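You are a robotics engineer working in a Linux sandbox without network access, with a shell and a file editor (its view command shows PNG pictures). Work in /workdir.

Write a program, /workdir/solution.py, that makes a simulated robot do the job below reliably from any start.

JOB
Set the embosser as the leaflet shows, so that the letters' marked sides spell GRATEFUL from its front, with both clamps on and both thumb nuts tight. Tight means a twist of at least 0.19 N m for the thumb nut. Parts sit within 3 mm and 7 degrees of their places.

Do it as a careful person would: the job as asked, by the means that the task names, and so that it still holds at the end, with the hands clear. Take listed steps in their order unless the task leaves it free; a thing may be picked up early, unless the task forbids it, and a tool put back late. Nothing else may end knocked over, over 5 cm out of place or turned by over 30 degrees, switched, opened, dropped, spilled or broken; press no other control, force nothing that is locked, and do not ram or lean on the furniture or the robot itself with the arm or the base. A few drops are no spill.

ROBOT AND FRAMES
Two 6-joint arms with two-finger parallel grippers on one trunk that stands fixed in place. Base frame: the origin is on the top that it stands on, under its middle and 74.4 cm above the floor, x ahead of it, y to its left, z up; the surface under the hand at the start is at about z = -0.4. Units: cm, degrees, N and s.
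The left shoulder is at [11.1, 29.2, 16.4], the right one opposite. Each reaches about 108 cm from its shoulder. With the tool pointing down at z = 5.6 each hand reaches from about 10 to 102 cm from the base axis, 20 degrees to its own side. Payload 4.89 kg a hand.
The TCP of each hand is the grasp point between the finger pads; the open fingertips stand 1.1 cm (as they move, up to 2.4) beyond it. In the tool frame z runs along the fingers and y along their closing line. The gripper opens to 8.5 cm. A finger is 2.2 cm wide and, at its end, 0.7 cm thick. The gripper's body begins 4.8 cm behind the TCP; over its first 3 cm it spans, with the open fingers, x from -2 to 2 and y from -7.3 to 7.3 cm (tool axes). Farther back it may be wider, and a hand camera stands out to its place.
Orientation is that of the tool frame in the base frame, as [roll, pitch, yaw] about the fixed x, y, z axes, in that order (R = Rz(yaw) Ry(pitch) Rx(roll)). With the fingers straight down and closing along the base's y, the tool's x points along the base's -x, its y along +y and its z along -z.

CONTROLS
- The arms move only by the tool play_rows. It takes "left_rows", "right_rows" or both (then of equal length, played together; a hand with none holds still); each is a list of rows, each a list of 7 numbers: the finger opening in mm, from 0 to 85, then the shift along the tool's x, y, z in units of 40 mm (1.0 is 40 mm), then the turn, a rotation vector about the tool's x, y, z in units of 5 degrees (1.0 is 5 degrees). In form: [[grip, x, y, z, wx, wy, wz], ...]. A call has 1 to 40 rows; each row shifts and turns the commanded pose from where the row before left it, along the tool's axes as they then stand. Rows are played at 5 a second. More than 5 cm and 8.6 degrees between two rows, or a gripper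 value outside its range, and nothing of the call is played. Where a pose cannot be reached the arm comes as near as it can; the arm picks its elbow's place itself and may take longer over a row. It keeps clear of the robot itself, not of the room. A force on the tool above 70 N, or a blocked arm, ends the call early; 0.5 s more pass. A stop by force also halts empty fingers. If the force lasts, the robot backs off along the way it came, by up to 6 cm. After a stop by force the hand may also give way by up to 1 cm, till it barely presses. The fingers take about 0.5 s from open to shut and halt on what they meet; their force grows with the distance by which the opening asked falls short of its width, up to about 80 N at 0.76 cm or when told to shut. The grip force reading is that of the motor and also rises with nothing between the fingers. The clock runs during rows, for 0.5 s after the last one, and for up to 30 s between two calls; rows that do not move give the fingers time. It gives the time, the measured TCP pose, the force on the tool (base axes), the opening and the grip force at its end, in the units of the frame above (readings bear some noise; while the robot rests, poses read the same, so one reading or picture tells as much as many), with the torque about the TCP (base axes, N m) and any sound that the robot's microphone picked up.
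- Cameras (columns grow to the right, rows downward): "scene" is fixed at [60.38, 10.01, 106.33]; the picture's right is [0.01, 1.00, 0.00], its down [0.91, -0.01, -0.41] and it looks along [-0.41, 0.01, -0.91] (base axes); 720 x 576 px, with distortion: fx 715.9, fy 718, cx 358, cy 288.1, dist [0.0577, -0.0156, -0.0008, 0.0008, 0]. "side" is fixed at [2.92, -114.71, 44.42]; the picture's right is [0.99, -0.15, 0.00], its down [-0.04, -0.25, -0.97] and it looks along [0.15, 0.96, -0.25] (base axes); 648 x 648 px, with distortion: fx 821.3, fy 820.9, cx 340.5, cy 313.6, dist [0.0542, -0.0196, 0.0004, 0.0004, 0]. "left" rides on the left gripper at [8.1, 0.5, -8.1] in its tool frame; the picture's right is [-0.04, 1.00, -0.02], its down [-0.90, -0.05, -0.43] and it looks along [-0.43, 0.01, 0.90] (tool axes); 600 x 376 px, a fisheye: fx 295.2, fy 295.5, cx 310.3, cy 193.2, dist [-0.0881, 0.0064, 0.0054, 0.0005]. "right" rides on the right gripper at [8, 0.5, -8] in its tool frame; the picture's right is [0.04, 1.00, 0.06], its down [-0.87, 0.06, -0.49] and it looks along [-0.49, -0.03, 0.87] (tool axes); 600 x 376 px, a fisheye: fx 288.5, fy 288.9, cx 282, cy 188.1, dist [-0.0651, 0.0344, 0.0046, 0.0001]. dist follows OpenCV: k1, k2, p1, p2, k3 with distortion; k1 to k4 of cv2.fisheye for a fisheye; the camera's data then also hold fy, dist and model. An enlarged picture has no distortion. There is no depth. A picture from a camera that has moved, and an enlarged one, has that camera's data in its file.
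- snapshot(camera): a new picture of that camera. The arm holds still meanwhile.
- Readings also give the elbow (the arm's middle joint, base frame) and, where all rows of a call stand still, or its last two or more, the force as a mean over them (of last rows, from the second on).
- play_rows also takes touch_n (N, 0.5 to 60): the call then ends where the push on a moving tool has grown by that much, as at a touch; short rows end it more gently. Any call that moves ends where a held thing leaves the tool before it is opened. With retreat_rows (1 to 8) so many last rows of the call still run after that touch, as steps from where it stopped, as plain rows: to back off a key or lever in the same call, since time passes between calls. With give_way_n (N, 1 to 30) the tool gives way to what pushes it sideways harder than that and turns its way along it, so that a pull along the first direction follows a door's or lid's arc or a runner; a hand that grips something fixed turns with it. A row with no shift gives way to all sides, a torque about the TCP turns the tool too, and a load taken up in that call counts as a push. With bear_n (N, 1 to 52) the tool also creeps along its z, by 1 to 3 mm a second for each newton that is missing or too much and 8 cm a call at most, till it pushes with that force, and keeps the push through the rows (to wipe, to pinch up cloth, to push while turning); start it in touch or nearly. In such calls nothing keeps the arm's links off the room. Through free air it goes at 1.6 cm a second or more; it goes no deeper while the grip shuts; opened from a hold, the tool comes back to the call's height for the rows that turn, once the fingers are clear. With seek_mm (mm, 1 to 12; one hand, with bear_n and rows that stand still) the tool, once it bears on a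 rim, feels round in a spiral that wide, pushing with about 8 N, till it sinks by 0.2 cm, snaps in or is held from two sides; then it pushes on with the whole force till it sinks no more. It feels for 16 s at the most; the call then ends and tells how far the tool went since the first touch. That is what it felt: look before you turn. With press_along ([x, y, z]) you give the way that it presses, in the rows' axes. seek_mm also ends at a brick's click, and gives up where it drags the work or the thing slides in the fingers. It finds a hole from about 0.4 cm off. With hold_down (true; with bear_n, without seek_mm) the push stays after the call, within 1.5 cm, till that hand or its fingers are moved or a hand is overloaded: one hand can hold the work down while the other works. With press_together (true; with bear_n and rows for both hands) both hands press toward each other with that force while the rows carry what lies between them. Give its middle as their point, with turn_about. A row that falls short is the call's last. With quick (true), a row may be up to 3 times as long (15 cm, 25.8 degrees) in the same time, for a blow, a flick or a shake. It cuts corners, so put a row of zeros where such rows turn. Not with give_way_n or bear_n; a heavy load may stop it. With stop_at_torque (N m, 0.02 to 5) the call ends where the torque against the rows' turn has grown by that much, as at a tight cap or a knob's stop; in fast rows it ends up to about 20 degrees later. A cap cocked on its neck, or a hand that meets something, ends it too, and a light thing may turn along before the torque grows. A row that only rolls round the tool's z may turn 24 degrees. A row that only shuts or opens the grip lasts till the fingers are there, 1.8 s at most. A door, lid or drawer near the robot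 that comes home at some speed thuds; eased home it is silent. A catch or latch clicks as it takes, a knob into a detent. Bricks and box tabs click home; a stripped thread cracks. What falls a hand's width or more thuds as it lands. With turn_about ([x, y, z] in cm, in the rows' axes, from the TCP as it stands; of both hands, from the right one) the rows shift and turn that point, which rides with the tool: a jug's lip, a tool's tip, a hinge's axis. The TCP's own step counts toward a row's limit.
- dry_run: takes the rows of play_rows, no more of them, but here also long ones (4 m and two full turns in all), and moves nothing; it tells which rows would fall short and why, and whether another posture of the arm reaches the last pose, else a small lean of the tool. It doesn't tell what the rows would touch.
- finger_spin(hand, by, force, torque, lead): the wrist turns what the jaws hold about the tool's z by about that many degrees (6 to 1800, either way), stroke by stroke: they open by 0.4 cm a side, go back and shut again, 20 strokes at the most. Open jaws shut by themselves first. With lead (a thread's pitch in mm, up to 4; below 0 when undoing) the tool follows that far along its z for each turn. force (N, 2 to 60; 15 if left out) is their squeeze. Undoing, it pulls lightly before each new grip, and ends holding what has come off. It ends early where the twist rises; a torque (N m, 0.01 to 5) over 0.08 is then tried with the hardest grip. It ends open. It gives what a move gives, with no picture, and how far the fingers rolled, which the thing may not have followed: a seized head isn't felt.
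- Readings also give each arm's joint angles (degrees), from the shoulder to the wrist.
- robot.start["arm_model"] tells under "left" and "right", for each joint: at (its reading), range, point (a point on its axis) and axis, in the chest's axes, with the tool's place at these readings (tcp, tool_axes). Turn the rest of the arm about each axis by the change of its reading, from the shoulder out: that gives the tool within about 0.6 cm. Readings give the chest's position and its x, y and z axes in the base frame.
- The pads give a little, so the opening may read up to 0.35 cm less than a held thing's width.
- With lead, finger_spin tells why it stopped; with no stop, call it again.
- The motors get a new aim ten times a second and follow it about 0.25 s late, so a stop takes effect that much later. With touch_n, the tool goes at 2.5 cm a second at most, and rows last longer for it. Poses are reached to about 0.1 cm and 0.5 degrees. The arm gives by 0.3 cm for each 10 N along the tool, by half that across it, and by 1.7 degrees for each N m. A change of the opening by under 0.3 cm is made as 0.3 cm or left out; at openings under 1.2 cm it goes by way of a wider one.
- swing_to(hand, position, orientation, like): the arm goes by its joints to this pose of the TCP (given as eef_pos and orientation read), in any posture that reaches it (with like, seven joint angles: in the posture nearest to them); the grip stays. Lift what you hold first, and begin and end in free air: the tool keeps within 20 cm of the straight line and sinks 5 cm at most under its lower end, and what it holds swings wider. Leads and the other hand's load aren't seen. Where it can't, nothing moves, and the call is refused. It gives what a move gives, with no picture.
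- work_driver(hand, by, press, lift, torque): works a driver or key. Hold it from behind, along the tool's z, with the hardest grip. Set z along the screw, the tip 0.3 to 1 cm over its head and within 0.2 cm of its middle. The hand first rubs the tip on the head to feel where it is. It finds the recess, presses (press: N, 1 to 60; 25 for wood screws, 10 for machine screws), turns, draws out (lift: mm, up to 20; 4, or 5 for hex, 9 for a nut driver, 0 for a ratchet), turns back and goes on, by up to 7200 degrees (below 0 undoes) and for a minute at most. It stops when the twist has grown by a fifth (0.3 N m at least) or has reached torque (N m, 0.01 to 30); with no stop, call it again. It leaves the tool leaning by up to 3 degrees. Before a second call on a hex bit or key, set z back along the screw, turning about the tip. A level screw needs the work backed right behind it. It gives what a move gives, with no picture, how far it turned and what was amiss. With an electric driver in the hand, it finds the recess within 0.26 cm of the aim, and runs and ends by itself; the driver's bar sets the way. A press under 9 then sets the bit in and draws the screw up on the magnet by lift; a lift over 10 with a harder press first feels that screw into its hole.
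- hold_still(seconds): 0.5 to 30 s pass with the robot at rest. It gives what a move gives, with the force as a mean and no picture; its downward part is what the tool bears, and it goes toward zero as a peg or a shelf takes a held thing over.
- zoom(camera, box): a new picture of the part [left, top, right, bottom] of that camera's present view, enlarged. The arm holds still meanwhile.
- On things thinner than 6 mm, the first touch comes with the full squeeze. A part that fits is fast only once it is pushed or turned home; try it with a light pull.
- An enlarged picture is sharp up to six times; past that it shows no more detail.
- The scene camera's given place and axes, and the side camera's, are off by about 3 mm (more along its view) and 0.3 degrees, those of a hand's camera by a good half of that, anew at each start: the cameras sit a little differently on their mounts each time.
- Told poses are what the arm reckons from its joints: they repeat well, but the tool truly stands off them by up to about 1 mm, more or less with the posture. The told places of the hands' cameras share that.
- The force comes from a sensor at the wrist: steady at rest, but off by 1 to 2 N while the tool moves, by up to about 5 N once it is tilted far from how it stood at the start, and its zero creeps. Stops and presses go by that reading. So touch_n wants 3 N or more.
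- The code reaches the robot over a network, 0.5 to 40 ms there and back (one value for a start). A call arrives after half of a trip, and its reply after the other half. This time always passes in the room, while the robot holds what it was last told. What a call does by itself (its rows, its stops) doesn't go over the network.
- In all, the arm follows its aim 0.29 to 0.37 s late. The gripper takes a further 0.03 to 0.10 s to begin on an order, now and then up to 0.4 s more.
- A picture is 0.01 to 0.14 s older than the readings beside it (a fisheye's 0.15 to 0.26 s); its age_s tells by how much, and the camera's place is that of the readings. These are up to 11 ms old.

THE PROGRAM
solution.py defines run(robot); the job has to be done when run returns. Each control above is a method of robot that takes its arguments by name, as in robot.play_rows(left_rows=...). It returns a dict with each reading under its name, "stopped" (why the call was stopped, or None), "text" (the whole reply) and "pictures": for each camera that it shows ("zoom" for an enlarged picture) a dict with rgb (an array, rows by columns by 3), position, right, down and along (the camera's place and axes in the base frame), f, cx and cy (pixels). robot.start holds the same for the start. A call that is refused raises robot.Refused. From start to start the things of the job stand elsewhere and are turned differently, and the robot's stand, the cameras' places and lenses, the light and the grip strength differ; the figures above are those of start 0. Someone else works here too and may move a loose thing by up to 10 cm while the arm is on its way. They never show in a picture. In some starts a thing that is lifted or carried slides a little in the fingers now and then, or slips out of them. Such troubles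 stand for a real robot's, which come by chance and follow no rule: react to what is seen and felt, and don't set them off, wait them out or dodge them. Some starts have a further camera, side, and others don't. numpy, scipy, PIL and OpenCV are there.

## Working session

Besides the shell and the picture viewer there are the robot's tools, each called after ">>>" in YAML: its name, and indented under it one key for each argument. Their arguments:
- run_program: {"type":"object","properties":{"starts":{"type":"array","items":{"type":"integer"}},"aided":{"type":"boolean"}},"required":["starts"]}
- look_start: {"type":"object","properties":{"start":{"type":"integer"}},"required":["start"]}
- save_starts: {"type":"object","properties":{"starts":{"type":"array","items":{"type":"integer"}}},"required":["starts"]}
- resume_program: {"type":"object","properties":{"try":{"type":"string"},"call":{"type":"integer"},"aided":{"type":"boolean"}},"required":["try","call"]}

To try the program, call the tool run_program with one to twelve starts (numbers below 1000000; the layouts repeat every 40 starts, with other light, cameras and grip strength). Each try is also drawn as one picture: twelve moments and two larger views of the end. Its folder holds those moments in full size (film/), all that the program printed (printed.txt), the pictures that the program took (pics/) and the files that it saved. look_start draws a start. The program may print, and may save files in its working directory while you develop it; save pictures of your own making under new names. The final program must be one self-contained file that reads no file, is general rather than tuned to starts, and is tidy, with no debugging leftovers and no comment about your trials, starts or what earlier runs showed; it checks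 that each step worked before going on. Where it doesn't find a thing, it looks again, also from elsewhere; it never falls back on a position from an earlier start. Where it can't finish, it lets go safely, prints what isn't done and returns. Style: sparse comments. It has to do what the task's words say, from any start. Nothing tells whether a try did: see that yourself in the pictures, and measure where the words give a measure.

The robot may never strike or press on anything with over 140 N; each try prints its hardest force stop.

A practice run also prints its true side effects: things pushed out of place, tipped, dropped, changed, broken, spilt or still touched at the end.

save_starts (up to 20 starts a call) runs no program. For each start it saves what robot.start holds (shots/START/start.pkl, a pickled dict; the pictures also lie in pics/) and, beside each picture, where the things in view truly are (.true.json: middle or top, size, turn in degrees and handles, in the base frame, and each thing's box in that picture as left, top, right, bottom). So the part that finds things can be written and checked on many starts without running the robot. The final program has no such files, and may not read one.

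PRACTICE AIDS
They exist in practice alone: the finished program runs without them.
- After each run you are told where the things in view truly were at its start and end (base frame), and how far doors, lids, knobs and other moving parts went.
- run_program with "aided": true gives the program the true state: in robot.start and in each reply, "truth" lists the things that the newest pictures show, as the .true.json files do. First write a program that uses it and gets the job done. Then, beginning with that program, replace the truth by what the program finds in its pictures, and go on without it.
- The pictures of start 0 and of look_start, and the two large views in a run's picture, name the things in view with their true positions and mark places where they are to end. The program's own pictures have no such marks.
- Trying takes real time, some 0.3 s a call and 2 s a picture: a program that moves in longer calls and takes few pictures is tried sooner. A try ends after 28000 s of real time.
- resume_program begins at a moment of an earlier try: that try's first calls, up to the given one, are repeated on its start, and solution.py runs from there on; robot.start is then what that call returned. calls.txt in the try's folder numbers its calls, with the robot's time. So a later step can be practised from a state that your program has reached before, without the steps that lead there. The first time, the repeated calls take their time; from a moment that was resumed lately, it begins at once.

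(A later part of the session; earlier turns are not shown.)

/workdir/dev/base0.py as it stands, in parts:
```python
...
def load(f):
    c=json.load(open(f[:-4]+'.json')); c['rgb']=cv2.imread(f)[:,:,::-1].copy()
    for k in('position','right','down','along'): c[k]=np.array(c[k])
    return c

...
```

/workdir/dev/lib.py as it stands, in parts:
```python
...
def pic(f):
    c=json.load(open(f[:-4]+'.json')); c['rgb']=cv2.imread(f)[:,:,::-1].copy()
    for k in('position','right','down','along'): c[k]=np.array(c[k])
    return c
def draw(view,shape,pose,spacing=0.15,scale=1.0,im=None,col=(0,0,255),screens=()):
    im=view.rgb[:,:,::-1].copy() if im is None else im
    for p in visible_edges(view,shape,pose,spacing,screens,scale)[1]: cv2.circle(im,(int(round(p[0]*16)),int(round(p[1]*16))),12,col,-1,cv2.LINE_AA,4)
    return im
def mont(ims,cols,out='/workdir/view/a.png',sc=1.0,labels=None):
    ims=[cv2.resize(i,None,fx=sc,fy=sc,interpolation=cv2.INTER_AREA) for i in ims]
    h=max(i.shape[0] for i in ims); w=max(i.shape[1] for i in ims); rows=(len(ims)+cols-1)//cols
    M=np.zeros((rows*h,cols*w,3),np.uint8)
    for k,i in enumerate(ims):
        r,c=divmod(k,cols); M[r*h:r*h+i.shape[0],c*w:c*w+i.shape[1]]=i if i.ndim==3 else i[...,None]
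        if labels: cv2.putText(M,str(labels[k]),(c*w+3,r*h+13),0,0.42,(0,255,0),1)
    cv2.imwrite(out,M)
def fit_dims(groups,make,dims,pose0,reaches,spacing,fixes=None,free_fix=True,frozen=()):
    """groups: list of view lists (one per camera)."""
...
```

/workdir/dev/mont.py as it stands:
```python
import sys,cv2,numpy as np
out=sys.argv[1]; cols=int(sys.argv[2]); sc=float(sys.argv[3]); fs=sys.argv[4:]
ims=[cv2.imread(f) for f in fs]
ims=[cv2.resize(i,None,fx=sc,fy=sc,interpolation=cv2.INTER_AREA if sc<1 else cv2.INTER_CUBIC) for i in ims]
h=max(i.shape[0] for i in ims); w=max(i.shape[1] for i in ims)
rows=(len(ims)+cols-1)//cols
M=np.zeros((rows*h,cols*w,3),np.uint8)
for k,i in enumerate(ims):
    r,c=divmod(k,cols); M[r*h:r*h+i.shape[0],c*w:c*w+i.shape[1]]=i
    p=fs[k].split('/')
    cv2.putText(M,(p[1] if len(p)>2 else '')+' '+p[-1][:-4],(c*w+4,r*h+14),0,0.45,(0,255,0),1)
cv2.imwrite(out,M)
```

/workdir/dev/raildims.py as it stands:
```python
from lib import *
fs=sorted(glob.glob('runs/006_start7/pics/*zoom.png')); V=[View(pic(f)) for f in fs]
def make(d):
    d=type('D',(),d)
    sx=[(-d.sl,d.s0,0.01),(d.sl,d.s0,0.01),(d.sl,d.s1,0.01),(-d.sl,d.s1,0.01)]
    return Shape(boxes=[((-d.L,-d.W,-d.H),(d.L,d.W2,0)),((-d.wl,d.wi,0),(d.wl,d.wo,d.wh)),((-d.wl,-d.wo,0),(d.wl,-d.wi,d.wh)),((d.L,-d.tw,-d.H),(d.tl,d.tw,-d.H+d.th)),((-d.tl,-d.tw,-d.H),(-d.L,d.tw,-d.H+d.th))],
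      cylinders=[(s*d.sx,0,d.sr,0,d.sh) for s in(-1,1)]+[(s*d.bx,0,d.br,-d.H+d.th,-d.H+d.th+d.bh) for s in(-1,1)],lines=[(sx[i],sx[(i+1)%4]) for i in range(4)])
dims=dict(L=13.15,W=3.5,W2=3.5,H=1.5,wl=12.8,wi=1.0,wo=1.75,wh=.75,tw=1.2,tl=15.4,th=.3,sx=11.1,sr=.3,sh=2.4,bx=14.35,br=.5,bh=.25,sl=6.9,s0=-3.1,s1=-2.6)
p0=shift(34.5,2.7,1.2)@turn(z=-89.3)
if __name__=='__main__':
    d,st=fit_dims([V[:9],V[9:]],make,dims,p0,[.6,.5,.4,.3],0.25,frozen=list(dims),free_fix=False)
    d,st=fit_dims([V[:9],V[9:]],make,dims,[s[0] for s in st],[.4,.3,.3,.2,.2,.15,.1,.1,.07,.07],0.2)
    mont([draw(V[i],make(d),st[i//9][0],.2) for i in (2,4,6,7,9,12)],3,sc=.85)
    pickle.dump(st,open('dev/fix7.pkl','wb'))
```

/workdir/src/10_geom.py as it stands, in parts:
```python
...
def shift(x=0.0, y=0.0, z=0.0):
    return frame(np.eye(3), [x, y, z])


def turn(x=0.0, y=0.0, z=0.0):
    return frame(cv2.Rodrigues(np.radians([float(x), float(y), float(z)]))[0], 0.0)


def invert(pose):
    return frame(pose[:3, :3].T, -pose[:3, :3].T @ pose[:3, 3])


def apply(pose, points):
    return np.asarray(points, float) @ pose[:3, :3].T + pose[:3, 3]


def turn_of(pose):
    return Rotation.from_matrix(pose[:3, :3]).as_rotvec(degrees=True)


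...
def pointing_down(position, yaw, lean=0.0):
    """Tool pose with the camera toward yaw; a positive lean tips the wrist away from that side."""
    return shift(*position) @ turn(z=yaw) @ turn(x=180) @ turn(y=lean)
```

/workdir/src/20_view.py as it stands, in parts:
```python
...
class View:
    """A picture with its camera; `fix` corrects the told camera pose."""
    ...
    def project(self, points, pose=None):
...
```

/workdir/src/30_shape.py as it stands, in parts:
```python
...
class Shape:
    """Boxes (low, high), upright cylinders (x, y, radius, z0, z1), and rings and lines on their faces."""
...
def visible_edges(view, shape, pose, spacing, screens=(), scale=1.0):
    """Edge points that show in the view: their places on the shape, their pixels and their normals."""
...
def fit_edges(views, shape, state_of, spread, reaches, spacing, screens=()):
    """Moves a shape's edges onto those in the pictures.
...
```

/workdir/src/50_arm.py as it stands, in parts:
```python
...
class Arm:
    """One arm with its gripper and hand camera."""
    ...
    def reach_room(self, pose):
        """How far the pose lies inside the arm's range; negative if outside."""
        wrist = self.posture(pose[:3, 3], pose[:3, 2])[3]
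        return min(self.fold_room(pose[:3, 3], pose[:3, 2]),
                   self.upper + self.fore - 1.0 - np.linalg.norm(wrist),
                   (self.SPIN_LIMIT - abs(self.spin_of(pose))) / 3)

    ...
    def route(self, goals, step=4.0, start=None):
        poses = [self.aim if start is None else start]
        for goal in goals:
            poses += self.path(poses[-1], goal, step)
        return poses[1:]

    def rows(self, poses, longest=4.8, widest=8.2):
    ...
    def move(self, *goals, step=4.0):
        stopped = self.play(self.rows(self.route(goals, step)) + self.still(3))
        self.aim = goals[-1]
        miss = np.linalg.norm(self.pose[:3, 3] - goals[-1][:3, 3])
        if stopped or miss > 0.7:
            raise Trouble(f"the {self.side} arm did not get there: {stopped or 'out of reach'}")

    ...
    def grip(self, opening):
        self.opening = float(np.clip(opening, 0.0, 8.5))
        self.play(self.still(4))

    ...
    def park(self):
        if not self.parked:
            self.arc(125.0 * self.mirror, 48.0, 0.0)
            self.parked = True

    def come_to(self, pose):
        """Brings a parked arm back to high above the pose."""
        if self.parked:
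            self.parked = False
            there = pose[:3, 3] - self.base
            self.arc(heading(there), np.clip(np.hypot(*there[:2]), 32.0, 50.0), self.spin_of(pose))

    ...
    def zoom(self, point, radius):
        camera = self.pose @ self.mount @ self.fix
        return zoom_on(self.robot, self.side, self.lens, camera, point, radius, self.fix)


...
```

View /workdir/view/a.png

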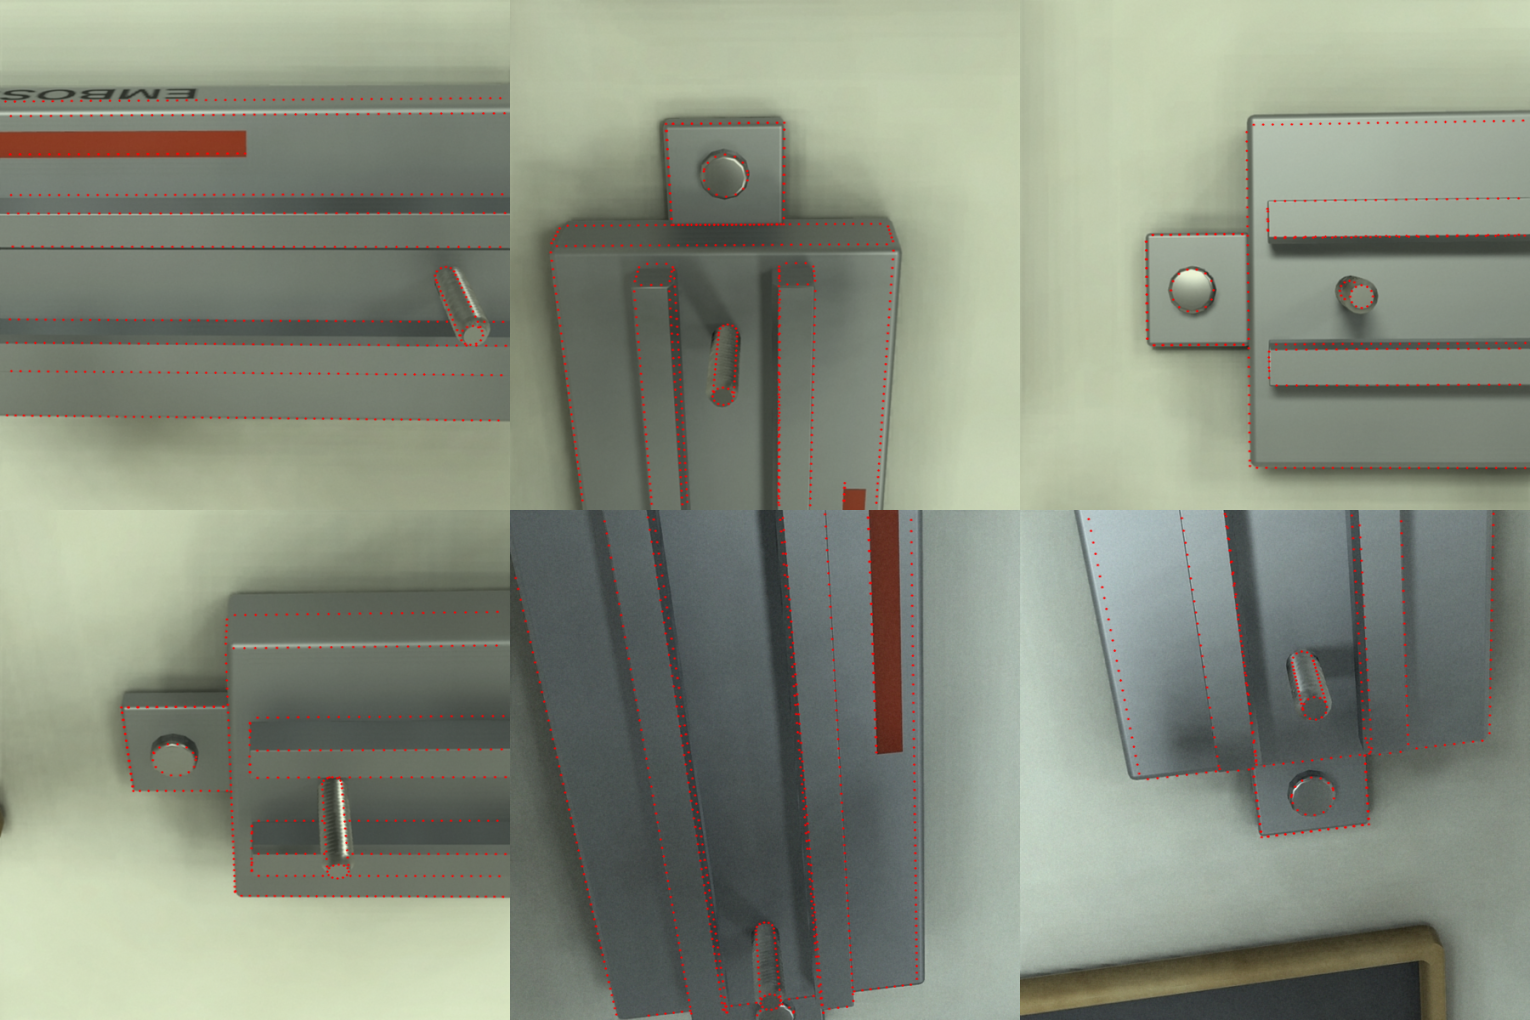

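```bash
cd /workdir; cat > dev/raildims2.py <<'E'
from raildims import *
st=pickle.load(open('dev/fix7.pkl','rb'))
def mk(d):
    s=make(dict(d,W2=d['W'])); s.rings=[r for r in s.rings if not(r[3]==d['sh'])]+[(k*d['sx'],0,d['sr2'],d['sh']) for k in(-1,1)]
    return s
dims=dict(L=13.33,W=3.68,H=1.6,wl=12.92,wi=1.1,wo=1.84,wh=.95,tw=1.24,tl=15.67,th=.5,sx=11.22,sr=.3,sr2=.2,sh=2.4,bx=14.6,br=.5,bh=.3,sl=7.0,s0=-3.25,s1=-2.72)
d,st=fit_dims([V[:8],V[9:17]],mk,dims,[s[0] for s in st],[.2,.15,.15,.1,.1,.1,.07,.07,.07,.05,.05],0.15,fixes=[s[1] for s in st])
pickle.dump(st,open('dev/fix7b.pkl','wb'))
ims=[draw(V[i],mk(d),st[i//9][0],.3)[y:y+250,x:x+250] for i,x,y in ((4,130,270),(6,270,210),(7,270,220),(13,130,280))]
ims=[cv2.resize(i,None,fx=2,fy=2,interpolation=cv2.INTER_CUBIC) for i in ims]
P='runs/005_start7/pics/%03d_zoom.png'
C=[View(pic(P%i)) for i in(3,10,12)]
def mc(d):
    d=type('D',(),d)
    return Shape(boxes=[((-d.a,-d.w,0),(d.b,d.w,d.t)),((d.b,-d.w2,0),(d.c,d.w2,d.h))],rings=[(0,0,d.r,d.t)])
p=shift(28.4,-24.9,0)@turn(z=103)@shift(x=-1.5)
dc=dict(a=1.2,w=.93,w2=.93,b=2.8,c=4.2,t=1.0,h=2.3,r=.38)
d,s=fit_dims([C],mc,dc,p,[.3,.3,.2],.1,fixes=[st[1][1]],free_fix=False,frozen=list(dc))
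d,s=fit_dims([C],mc,dc,s[0][0],[.3,.2,.2,.15,.1,.1,.07,.07],.1,fixes=[st[1][1]],free_fix=False)
ims+=[cv2.resize(draw(v,mc(d),s[0][0]),(500,500)) for v in C[1:]]
N=[View(pic(P%i)) for i in(7,14)]
def mn(d):
    d=type('D',(),d)
    return Shape(cylinders=[(0,0,d.R,d.z0,d.z1)],rings=[(0,0,d.r,d.h),(0,0,d.r2,d.h)])
dn=dict(R=1.35,z0=.1,z1=1.2,h=1.3,r=.33,r2=1.22)
d,s=fit_dims([N],mn,dn,shift(23.1,-19.2,0),[.3,.3,.2,.1],.1,fixes=[st[1][1]],free_fix=False,frozen=list(dn))
d,s=fit_dims([N],mn,dn,s[0][0],[.1,.1,.07,.07,.05,.05],.05,fixes=[st[1][1]],free_fix=False,frozen=['h'])
ims+=[cv2.resize(draw(v,mn(d),s[0][0]),(500,500)) for v in N]
mont(ims,4)
mont([pic(P%i)['rgb'][:,:,::-1] for i in (54,56,58,59,60,61)],6,'view/b.png',.55)
E
python3 dev/raildims2.py
```

```text
share 0.63 {'L': 13.424, 'W': 3.744, 'H': 1.697, 'wl': 13.004, 'wi': 1.14, 'wo': 1.858, 'wh': 0.886, 'tw': 1.249, 'tl': 15.792, 'th': 0.503, 'sx': 11.272, 'sr': 0.325, 'sr2': 0.211, 'sh': 2.343, 'bx': 14.698, 'br': 0.494, 'bh': 0.34, 'sl': 6.961, 's0': -3.288, 's1': -2.756}
[34.164  3.189  1.209] -89.14 fix [ 0.212 -0.288 -0.231] [-0.35 -0.04 -0.21]
[34.263  3.256  1.134] -89.08 fix [-0.14   0.013  0.369] [-0.22  0.44 -0.17]
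share 0.80 {'a': 1.2, 'w': 0.93, 'w2': 0.93, 'b': 2.8, 'c': 4.2, 't': 1.0, 'h': 2.3, 'r': 0.38}
[ 28.824 -26.53   -0.347] 102.74 fix [-0.14   0.013  0.369] [-0.22  0.44 -0.17]
share 0.74 {'a': 1.315, 'w': 0.934, 'w2': 0.942, 'b': 2.661, 'c': 4.261, 't': 1.053, 'h': 2.41, 'r': 0.387}
[ 28.792 -26.408  -0.342] 102.67 fix [-0.14   0.013  0.369] [-0.22  0.44 -0.17]
share 0.67 {'R': 1.35, 'z0': 0.1, 'z1': 1.2, 'h': 1.3, 'r': 0.33, 'r2': 1.22}
[ 23.031 -18.996  -0.07 ] -0.0 fix [-0.14   0.013  0.369] [-0.22  0.44 -0.17]
share 0.71 {'R': 1.402, 'z0': 0.028, 'z1': 1.158, 'h': 1.3, 'r': 0.359, 'r2': 1.297}
[ 23.076 -19.065  -0.125] -0.0 fix [-0.14   0.013  0.369] [-0.22  0.44 -0.17]
```

View /workdir/view/a.png

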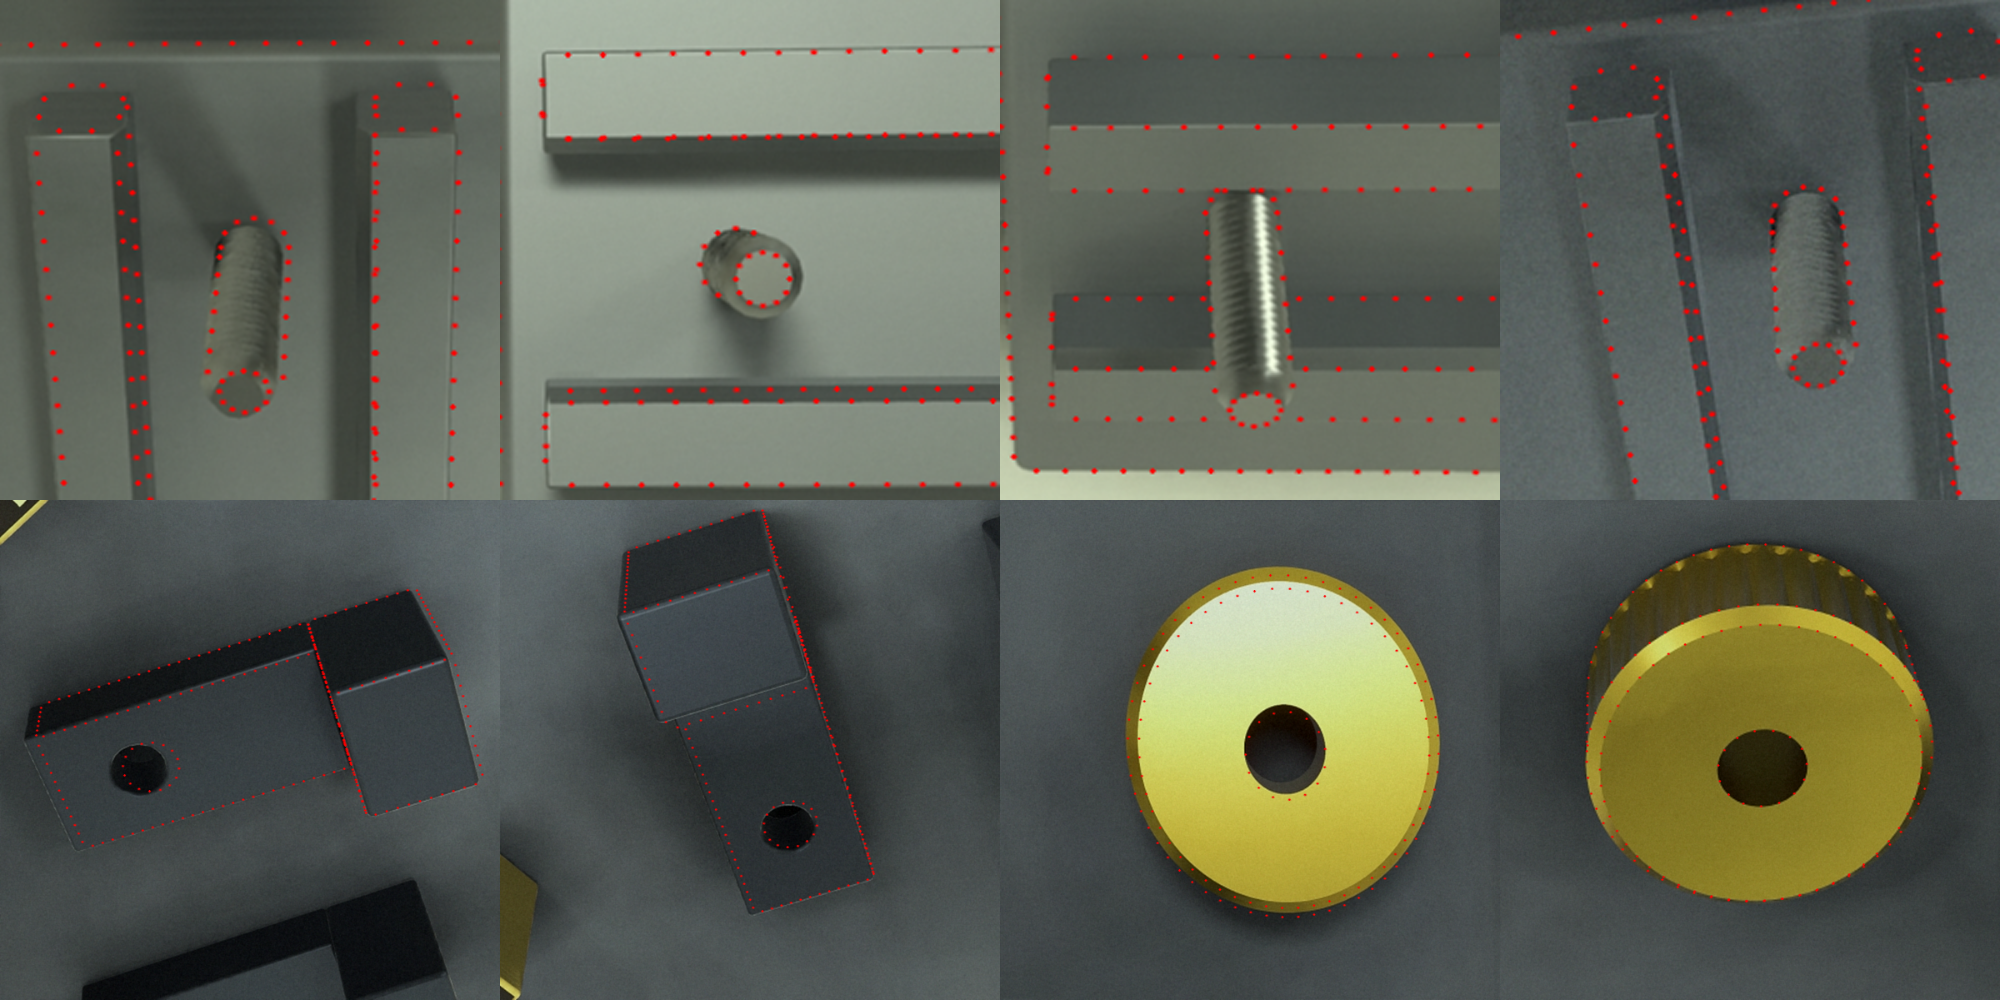

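View /workdir/view/b.png

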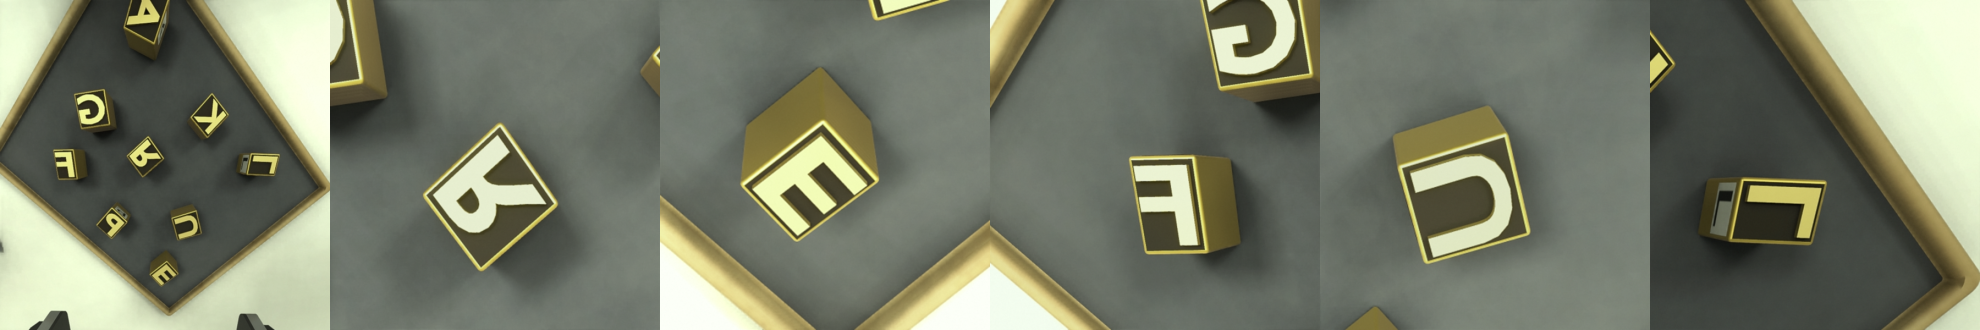

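```bash
cd /workdir; cat > dev/raildims3.py <<'E'
from raildims import *
st=pickle.load(open('dev/fix7b.pkl','rb'))
def mk(dd):
    d=type('D',(),dd)
    sx=[(-d.sl,d.s0,0.02),(d.sl,d.s0,0.02),(d.sl,d.s1,0.02),(-d.sl,d.s1,0.02)]
    lines=[(sx[i],sx[(i+1)%4]) for i in range(4)]
    for k in(-1,1):
        prof=[(d.wo,0),(d.wo,d.wh),(d.wi,d.wh),(d.wj,d.wk),(d.wj,0)]
        lines+=[((-d.wl,k*y,z),(d.wl,k*y,z)) for y,z in prof]
        lines+=[((e*d.wl,k*a[0],a[1]),(e*d.wl,k*b[0],b[1])) for e in(-1,1) for a,b in zip(prof,prof[1:]+prof[:1])]
    s=Shape(boxes=[((-d.L,-d.W,-d.H),(d.L,d.W,-d.bv)),((d.L,-d.tw,-d.H),(d.tl,d.tw,-d.H+d.th)),((-d.tl,-d.tw,-d.H),(-d.L,d.tw,-d.H+d.th))],
      cylinders=[(s*d.sx,0,d.sr,0,d.sh-.15) for s in(-1,1)]+[(s*d.bx,0,d.br,-d.H+d.th,-d.H+d.th+d.bh) for s in(-1,1)],lines=lines,rings=[(k*d.sx,0,d.sr2,d.sh) for k in(-1,1)])
    s.boxes=np.concatenate([s.boxes,[((-d.wl,d.wi,0),(d.wl,d.wo,d.wh)),((-d.wl,-d.wo,0),(d.wl,-d.wi,d.wh)),((-d.wl,d.wj,0),(d.wl,d.wo,d.wk)),((-d.wl,-d.wo,0),(d.wl,-d.wj,d.wk))]])
    return s
dims=dict(L=13.38,W=3.72,H=1.7,bv=.02,wl=13.0,wi=1.14,wj=1.0,wk=.7,wo=1.86,wh=.88,tw=1.24,tl=15.79,th=.5,sx=11.27,sr=.32,sr2=.21,sh=2.34,bx=14.7,br=.5,bh=.33,sl=6.96,s0=-3.29,s1=-2.75)
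if __name__=='__main__':
  d,st=fit_dims([V[:8],V[9:17]],mk,dims,[s[0] for s in st],[.1,.1,.1,.1,.07,.07,.07,.07,.05,.05],0.15,fixes=[s[1] for s in st])
  sh=mk(d)
  pickle.dump((d,st),open('dev/fix7c.pkl','wb'))
  for i,v in enumerate(V):
    pose,fix=st[i//9]; v.pose=v.told@fix
    c=shift(x=(-10 if i%9<3 else 12) if i%9<8 else 0)
    (p,_,_),share=fit_edges([v],sh,lambda x:(pose@c@shift(*x[:3])@turn(*x[3:])@invert(c),1.0,None),[.2,.2,.2,.5,.5,.5],[.15,.1,.1,.07,.07,.05,.05,.05],.1)
    e=invert(c)@invert(pose)@p@c
    print(i,'%.2f'%share,np.round(e[:3,3],3),np.round(turn_of(e),2))
E
python3 dev/raildims3.py
```

```text
share 0.68 {'L': 13.398, 'W': 3.735, 'H': 1.722, 'bv': 0.107, 'wl': 12.981, 'wi': 1.13, 'wj': 1.004, 'wk': 0.693, 'wo': 1.848, 'wh': 0.843, 'tw': 1.247, 'tl': 15.753, 'th': 0.492, 'sx': 11.261, 'sr': 0.32, 'sr2': 0.21, 'sh': 2.301, 'bx': 14.673, 'br': 0.491, 'bh': 0.331, 'sl': 6.988, 's0': -3.262, 's1': -2.732}
[34.161  3.165  1.228] -89.14 fix [ 0.225 -0.139 -0.08 ] [ 0.14 -0.06 -0.23]
[34.263  3.231  1.173] -89.07 fix [-0.121  0.115  0.5  ] [ 0.11  0.36 -0.19]
0 0.79 [-0.023  0.001 -0.004] [ 0.05 -0.21 -0.02]
1 0.76 [-0.071  0.004 -0.006] [ 0.17  0.22 -0.02]
2 0.74 [ 0.005 -0.017  0.025] [-0.17 -0.01  0.01]
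3 0.77 [-0.066 -0.004 -0.01 ] [0.09 0.25 0.01]
4 0.69 [0.003 0.052 0.037] [ 0.07 -0.31  0.03]
5 0.73 [ 0.01  -0.011  0.029] [0.03 0.02 0.04]
6 0.84 [ 0.003 -0.001  0.017] [-0.16  0.06  0.07]
7 0.63 [-0.001  0.003 -0.003] [ 0.05 -0.08 -0.  ]
8 0.79 [-0.021 -0.043 -0.029] [ 0.53 -0.27 -0.11]
9 0.76 [-0.008 -0.004 -0.016] [-0.15 -0.06  0.02]
10 0.84 [-0.003 -0.    -0.001] [0.13 0.11 0.01]
11 0.69 [ 0.022 -0.014  0.047] [-0.05  0.14  0.01]
12 0.76 [ 0.002 -0.055 -0.017] [0.16 0.14 0.02]
13 0.70 [-0.001  0.004  0.015] [-0.08 -0.17  0.02]
14 0.69 [ 0.003 -0.013  0.017] [ 0.09  0.16 -0.03]
15 0.83 [-0.012 -0.    -0.016] [-0.06  0.34  0.05]
16 0.67 [ 0.021 -0.035  0.027] [0.08 0.02 0.03]
17 0.80 [-0.042 -0.025 -0.005] [ 0.43  0.01 -0.02]
```

```bash
cd /workdir; cat > dev/raildims4.py <<'E'
from raildims3 import *
from scipy.optimize import least_squares
d,st=pickle.load(open('dev/fix7c.pkl','rb'))
idx=[i for i in range(18) if i%9<8]
d['bv']=.03
# every view with a pose of its own: shape only
d,pv=fit_dims([[V[i]] for i in idx],mk,d,[st[i//9][0] for i in idx],[.12,.1,.1,.07,.07,.07,.05,.05,.05,.04],0.15,fixes=[st[i//9][1] for i in idx],frozen=['tl'])
pickle.dump((d,pv),open('dev/fix7d.pkl','wb'))
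sh=mk(d)
for g in (0,1):
    obs=[]
    for j,i in enumerate(idx):
        if i//9!=g: continue
        v=V[i]; v.pose=v.told@pv[j][1]; P,px,n=visible_edges(v,sh,pv[j][0],.4); obs.append((v,P,px,n))
    for mode in (0,1,2):
        def res(x,split=False):
            pose=shift(*x[:3])@st[g][0]@turn(z=x[3]); fix=shift(*x[4:7])@turn(*x[7:10]); out=[]
            for v,P,px,n in obs:
                cam=v.told@fix
                if mode: cam=shift(*cam[:3,3])@turn(*x[11:14])@shift(*-cam[:3,3])@cam
                pp=pose@turn(x[14],x[15]) if mode>1 else pose
                out.append(((v.project(apply(pp,P*(1+x[10])),cam)-px)*n).sum(1))
            return out if split else np.r_[np.concatenate(out),x*.01]
        r=least_squares(res,np.zeros(16)); print(g,mode,np.round(r.x,3),np.round([np.sqrt(np.mean(a**2)) for a in res(r.x,True)],2))
E
python3 dev/raildims4.py | grep -v fix
```

```text
share 0.72 {'L': 13.404, 'W': 3.733, 'H': 1.692, 'bv': 0.117, 'wl': 12.98, 'wi': 1.129, 'wj': 1.003, 'wk': 0.687, 'wo': 1.844, 'wh': 0.845, 'tw': 1.242, 'tl': 15.753, 'th': 0.472, 'sx': 11.266, 'sr': 0.32, 'sr2': 0.209, 'sh': 2.3, 'bx': 14.665, 'br': 0.489, 'bh': 0.35, 'sl': 6.989, 's0': -3.258, 's1': -2.73}
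0 0 [ 0.009  0.022  0.005  0.04   0.211 -0.136 -0.048  0.103  0.024 -0.246
 -0.     0.     0.     0.     0.     0.   ] [0.99 0.69 0.59 1.15 1.05 0.56 0.34 0.45]
0 1 [-0.023 -0.032 -0.013  0.038  0.186 -0.175 -0.035 -0.021  0.136 -0.258
 -0.    -0.183  0.113 -0.073  0.     0.   ] [0.98 0.64 0.62 0.85 1.07 0.48 0.28 0.46]
0 2 [-0.017 -0.026 -0.004  0.045  0.186 -0.175 -0.044 -0.029  0.134 -0.261
 -0.    -0.166  0.092 -0.067  0.076  0.031] [0.97 0.7  0.56 0.9  1.04 0.5  0.26 0.41]
1 0 [-0.01  -0.005 -0.025 -0.06  -0.086  0.103  0.561  0.142  0.254 -0.153
 -0.001  0.     0.     0.     0.     0.   ] [0.65 0.68 0.24 1.34 0.83 0.42 0.72 0.74]
1 1 [-0.054 -0.022 -0.041 -0.066 -0.075  0.057  0.567 -0.033  0.142 -0.035
 -0.001 -0.069  0.163  0.166  0.     0.   ] [0.63 0.68 0.14 1.14 0.88 0.35 0.21 0.28]
1 2 [-0.054 -0.025 -0.045 -0.07  -0.075  0.054  0.57  -0.039  0.142 -0.036
 -0.001 -0.078  0.164  0.164 -0.006 -0.02 ] [0.65 0.65 0.13 1.11 0.91 0.33 0.23 0.28]
```

```bash
cd /workdir; cat src/10_geom.py src/20_view.py src/50_arm.py > solution.py; cat >> solution.py <<'E'
def run(robot):
    L=Arm(robot,'left'); R=Arm(robot,'right')
    L.move(shift(z=5)@L.aim); R.park(); A=L
    T=[t for t in robot.start['truth'] if t['name'].split()[0] in('letter','end','thumb')]+[dict(name='letter k',centre=[24.9,37.4,1.2],yaw=-135)]
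    T.sort(key=lambda t:-t['centre'][1])
    A.move(pointing_down([30,20,30],180))
    for t in T:
        P=np.array(t['centre']); n=0
        for yaw,lean in ((180,25),(90,0),(-90,0)):
            g=pointing_down(P,yaw,lean)@shift(z=-8.5)
            if A.reach_room(g)<0: g=pointing_down(P+[8,0,8.5],180) if lean else pointing_down(P+[4,0,8.5],yaw)
            if 'every' not in robot.dry_run(left_rows=A.rows(A.route([g]))[-40:])['text']: continue
            A.move(g); A.zoom(P,3.5 if 'clamp' in t['name'] else 2); n+=1
        print('ITEM',repr((t['name'],t['centre'],t['yaw'],n)))
    A.move(pointing_down([28,20,12],180)); 
    g=pointing_down([28,-22,8],-90,0)@turn(y=-60); g=shift(28,-20,16)@turn(z=90)@turn(x=180)@turn(y=80)
    R.come_to(g); R.move(shift(z=10)@g,g)
    print(np.round(A.pose,3))
    for w in (2.6,8.5):
        A.grip(w); R.zoom(np.array([28,20,15.]),7)
    A.grip(2.6)
    A.move(pointing_down([28,20,12],90)); R.zoom(np.array([28,20,15.]),6);R.zoom(np.array([28,20,22.]),16)
    A.move(pointing_down([28,20,12],180));R.zoom(np.array([25,20,22.]),16)
    print('\n'*3000)
E
python3 - <<'E'
import json,glob,numpy as np
for s in range(40):
    th={}
    for f in glob.glob(f'shots/{s}/pics/*.true.json'):
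        for t in json.load(open(f))['things']: th[(t['name'],tuple(t['centre']))]=t
    P=[t for t in th.values() if t['name'].split()[0] in('letter','end','thumb')]
    o=[(t['name'][:4],round(min(np.hypot(*(np.array(t['centre'])-p['centre'])[:2]) for p in P),1)) for t in th.values() if t['name'] in('bead jar','pen pot')]
    dd=min(np.hypot(*(np.array(t['centre'])-p['centre'])[:2]) for p in P for t in P if t is not p)
    print(s,[(a,float(b)) for a,b in o if b<22],round(dd,1),end='; ')
E
```

```text
0 [('bead', 18.3)] 4.1; 1 [('pen ', 15.7)] 4.1; 2 [('bead', 18.6), ('bead', 21.9)] 4.3; 3 [('bead', 12.0)] 3.6; 4 [('pen ', 12.1)] 3.1; 5 [] 4.0; 6 [] 3.5; 7 [] 3.9; 8 [('pen ', 17.8)] 3.7; 9 [('pen ', 12.8), ('bead', 12.9)] 3.5; 10 [('bead', 19.7)] 3.8; 11 [('bead', 19.9)] 3.6; 12 [] 4.0; 13 [] 3.8; 14 [('bead', 15.7)] 3.4; 15 [] 4.0; 16 [('bead', 14.3)] 4.0; 17 [('bead', 15.4), ('bead', 15.6)] 3.4; 18 [] 4.6; 19 [('bead', 17.8)] 4.1; 20 [('bead', 16.9)] 4.1; 21 [('bead', 14.2), ('bead', 13.0)] 3.3; 22 [('bead', 14.9)] 3.3; 23 [] 3.7; 24 [] 3.6; 25 [('bead', 15.6)] 4.3; 26 [] 3.9; 27 [] 4.1; 28 [('pen ', 13.5)] 3.7; 29 [('pen ', 21.5)] 4.0; 30 [('bead', 17.8)] 4.2; 31 [('bead', 15.1)] 3.4; 32 [] 4.1; 33 [] 3.4; 34 [('bead', 15.7)] 3.5; 35 [] 3.6; 36 [] 4.3; 37 [] 3.7; 38 [] 3.4; 39 [('pen ', 12.7), ('bead', 20.2)] 4.3; 
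```

>>> run_program:
  starts: [7]
  aided: true

```text
start 7: the program crashed; ended at 201 s after 122 calls; force stops 0; side effects: none; picture: runs/008_start7/film.png
truly, at the start (base frame, cm): letter g stamp middle [24.5, 29.9, 1.4], turned -84.0 degrees; letter r stamp middle [27.2, 33.2, 1.4], turned 38.0 degrees; letter a stamp middle [20.1, 33.4, 1.4], turned 157.0 degrees; letter t stamp middle [23.7, -27.4, 1.3], turned -53.0 degrees; letter e stamp middle [36.1, 34.7, 1.4], turned 41.0 degrees; letter f stamp middle [27.6, 27.6, 1.4], turned -89.0 degrees; letter u stamp middle [31.9, 36.3, 1.4], turned 17.0 degrees; letter l stamp middle [27.7, 41.2, 1.4], turned -3.0 degrees; end clamp middle [28.4, -24.9, 1.1], turned 103.0 degrees; end clamp middle [33.3, -24.9, 1.1], turned 104.0 degrees; thumb nut middle [23.1, -19.2, 0.6], turned 142.0 degrees; thumb nut middle [22.8, -32.1, 0.6], turned -165.0 degrees; leaflet middle [58.1, -3.5, 12.6], turned -86.0 degrees; bead jar middle [64.0, -37.2, 4.6], turned 150.0 degrees; letter p stamp middle [31.8, 30.5, 1.3], turned -135.0 degrees; clamp tray middle [28.5, -25.8, 0.0], turned -88.0 degrees
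truly, at the end (base frame, cm): letter g stamp middle [24.5, 29.9, 1.4], turned -84.0 degrees; letter r stamp middle [27.2, 33.2, 1.4], turned 38.0 degrees; letter a stamp middle [20.1, 33.4, 1.4], turned 157.0 degrees; letter t stamp middle [23.7, -27.4, 1.3], turned -53.0 degrees; letter e stamp middle [36.1, 34.7, 1.4], turned 41.0 degrees; letter f stamp middle [27.6, 27.6, 1.4], turned -89.0 degrees; letter u stamp middle [31.9, 36.3, 1.4], turned 17.0 degrees; letter l stamp middle [27.7, 41.2, 1.4], turned -3.0 degrees; end clamp middle [28.4, -24.9, 1.1], turned 103.0 degrees; end clamp middle [33.3, -24.9, 1.1], turned 104.0 degrees; thumb nut middle [23.1, -19.2, 0.6], turned 142.0 degrees; thumb nut middle [22.8, -32.1, 0.6], turned -165.0 degrees; letter p stamp middle [31.8, 30.5, 1.3], turned -135.0 degrees; type tray middle [28.4, 34.0, 0.1], turned -135.0 degrees; letter k stamp middle [24.9, 37.4, 1.2], turned -135.0 degrees; clamp tray middle [28.5, -25.8, 0.0], turned -88.0 degrees
ITEM ('letter l stamp', [27.7, 41.2, 1.4], -3.0, 2)
ITEM ('letter k', [24.9, 37.4, 1.2], -135, 1)
ITEM ('letter u stamp', [31.9, 36.3, 1.4], 17.0, 3)
ITEM ('letter e stamp', [36.1, 34.7, 1.4], 41.0, 3)
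ITEM ('letter a stamp', [20.1, 33.4, 1.4], 157.0, 1)
ITEM ('letter r stamp', [27.2, 33.2, 1.4], 38.0, 3)
ITEM ('letter p stamp', [31.8, 30.5, 1.3], -135.0, 3)
ITEM ('letter g stamp', [24.5, 29.9, 1.4], -84.0, 3)
ITEM ('letter f stamp', [27.6, 27.6, 1.4], -89.0, 3)
ITEM ('thumb nut', [23.1, -19.2, 0.6], 142.0, 3)
ITEM ('end clamp', [28.4, -24.9, 1.1], 103.0, 3)
ITEM ('end clamp', [33.3, -24.9, 1.1], 104.0, 3)
ITEM ('letter t stamp', [23.7, -27.4, 1.3], -53.0, 3)
ITEM ('thumb nut', [22.8, -32.1, 0.6], -165.0, 3)
Traceback (most recent call last):
  File "solution.py", line 338, in run
    R.come_to(g); R.move(shift(z=10)@g,g)
                  ~~~~~~^^^^^^^^^^^^^^^^^
  File "solution.py", line 268, in move
    raise Trouble(f"the {self.side} arm did not get there: {stopped or 'out of reach'}")
<run_path>.Trouble: the right arm did not get there: out of reach
```

```bash
cd /workdir; d=$(ls -d runs/*|tail -1); echo $d; grep . $d/printed.txt | cut -c1-230; python3 dev/mont.py view/a.png 4 0.8 $(ls $d/pics/*.png | tail -5 | sed 2d)
```

```text
runs/008_start7
ITEM ('letter l stamp', [27.7, 41.2, 1.4], -3.0, 2)
ITEM ('letter k', [24.9, 37.4, 1.2], -135, 1)
ITEM ('letter u stamp', [31.9, 36.3, 1.4], 17.0, 3)
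ITEM ('letter e stamp', [36.1, 34.7, 1.4], 41.0, 3)
ITEM ('letter a stamp', [20.1, 33.4, 1.4], 157.0, 1)
ITEM ('letter r stamp', [27.2, 33.2, 1.4], 38.0, 3)
ITEM ('letter p stamp', [31.8, 30.5, 1.3], -135.0, 3)
ITEM ('letter g stamp', [24.5, 29.9, 1.4], -84.0, 3)
ITEM ('letter f stamp', [27.6, 27.6, 1.4], -89.0, 3)
ITEM ('thumb nut', [23.1, -19.2, 0.6], 142.0, 3)
ITEM ('end clamp', [28.4, -24.9, 1.1], 103.0, 3)
ITEM ('end clamp', [33.3, -24.9, 1.1], 104.0, 3)
ITEM ('letter t stamp', [23.7, -27.4, 1.3], -53.0, 3)
ITEM ('thumb nut', [22.8, -32.1, 0.6], -165.0, 3)
Traceback (most recent call last):
  File "solution.py", line 338, in run
    R.come_to(g); R.move(shift(z=10)@g,g)
                  ~~~~~~^^^^^^^^^^^^^^^^^
  File "solution.py", line 268, in move
    raise Trouble(f"the {self.side} arm did not get there: {stopped or 'out of reach'}")
<run_path>.Trouble: the right arm did not get there: out of reach
```

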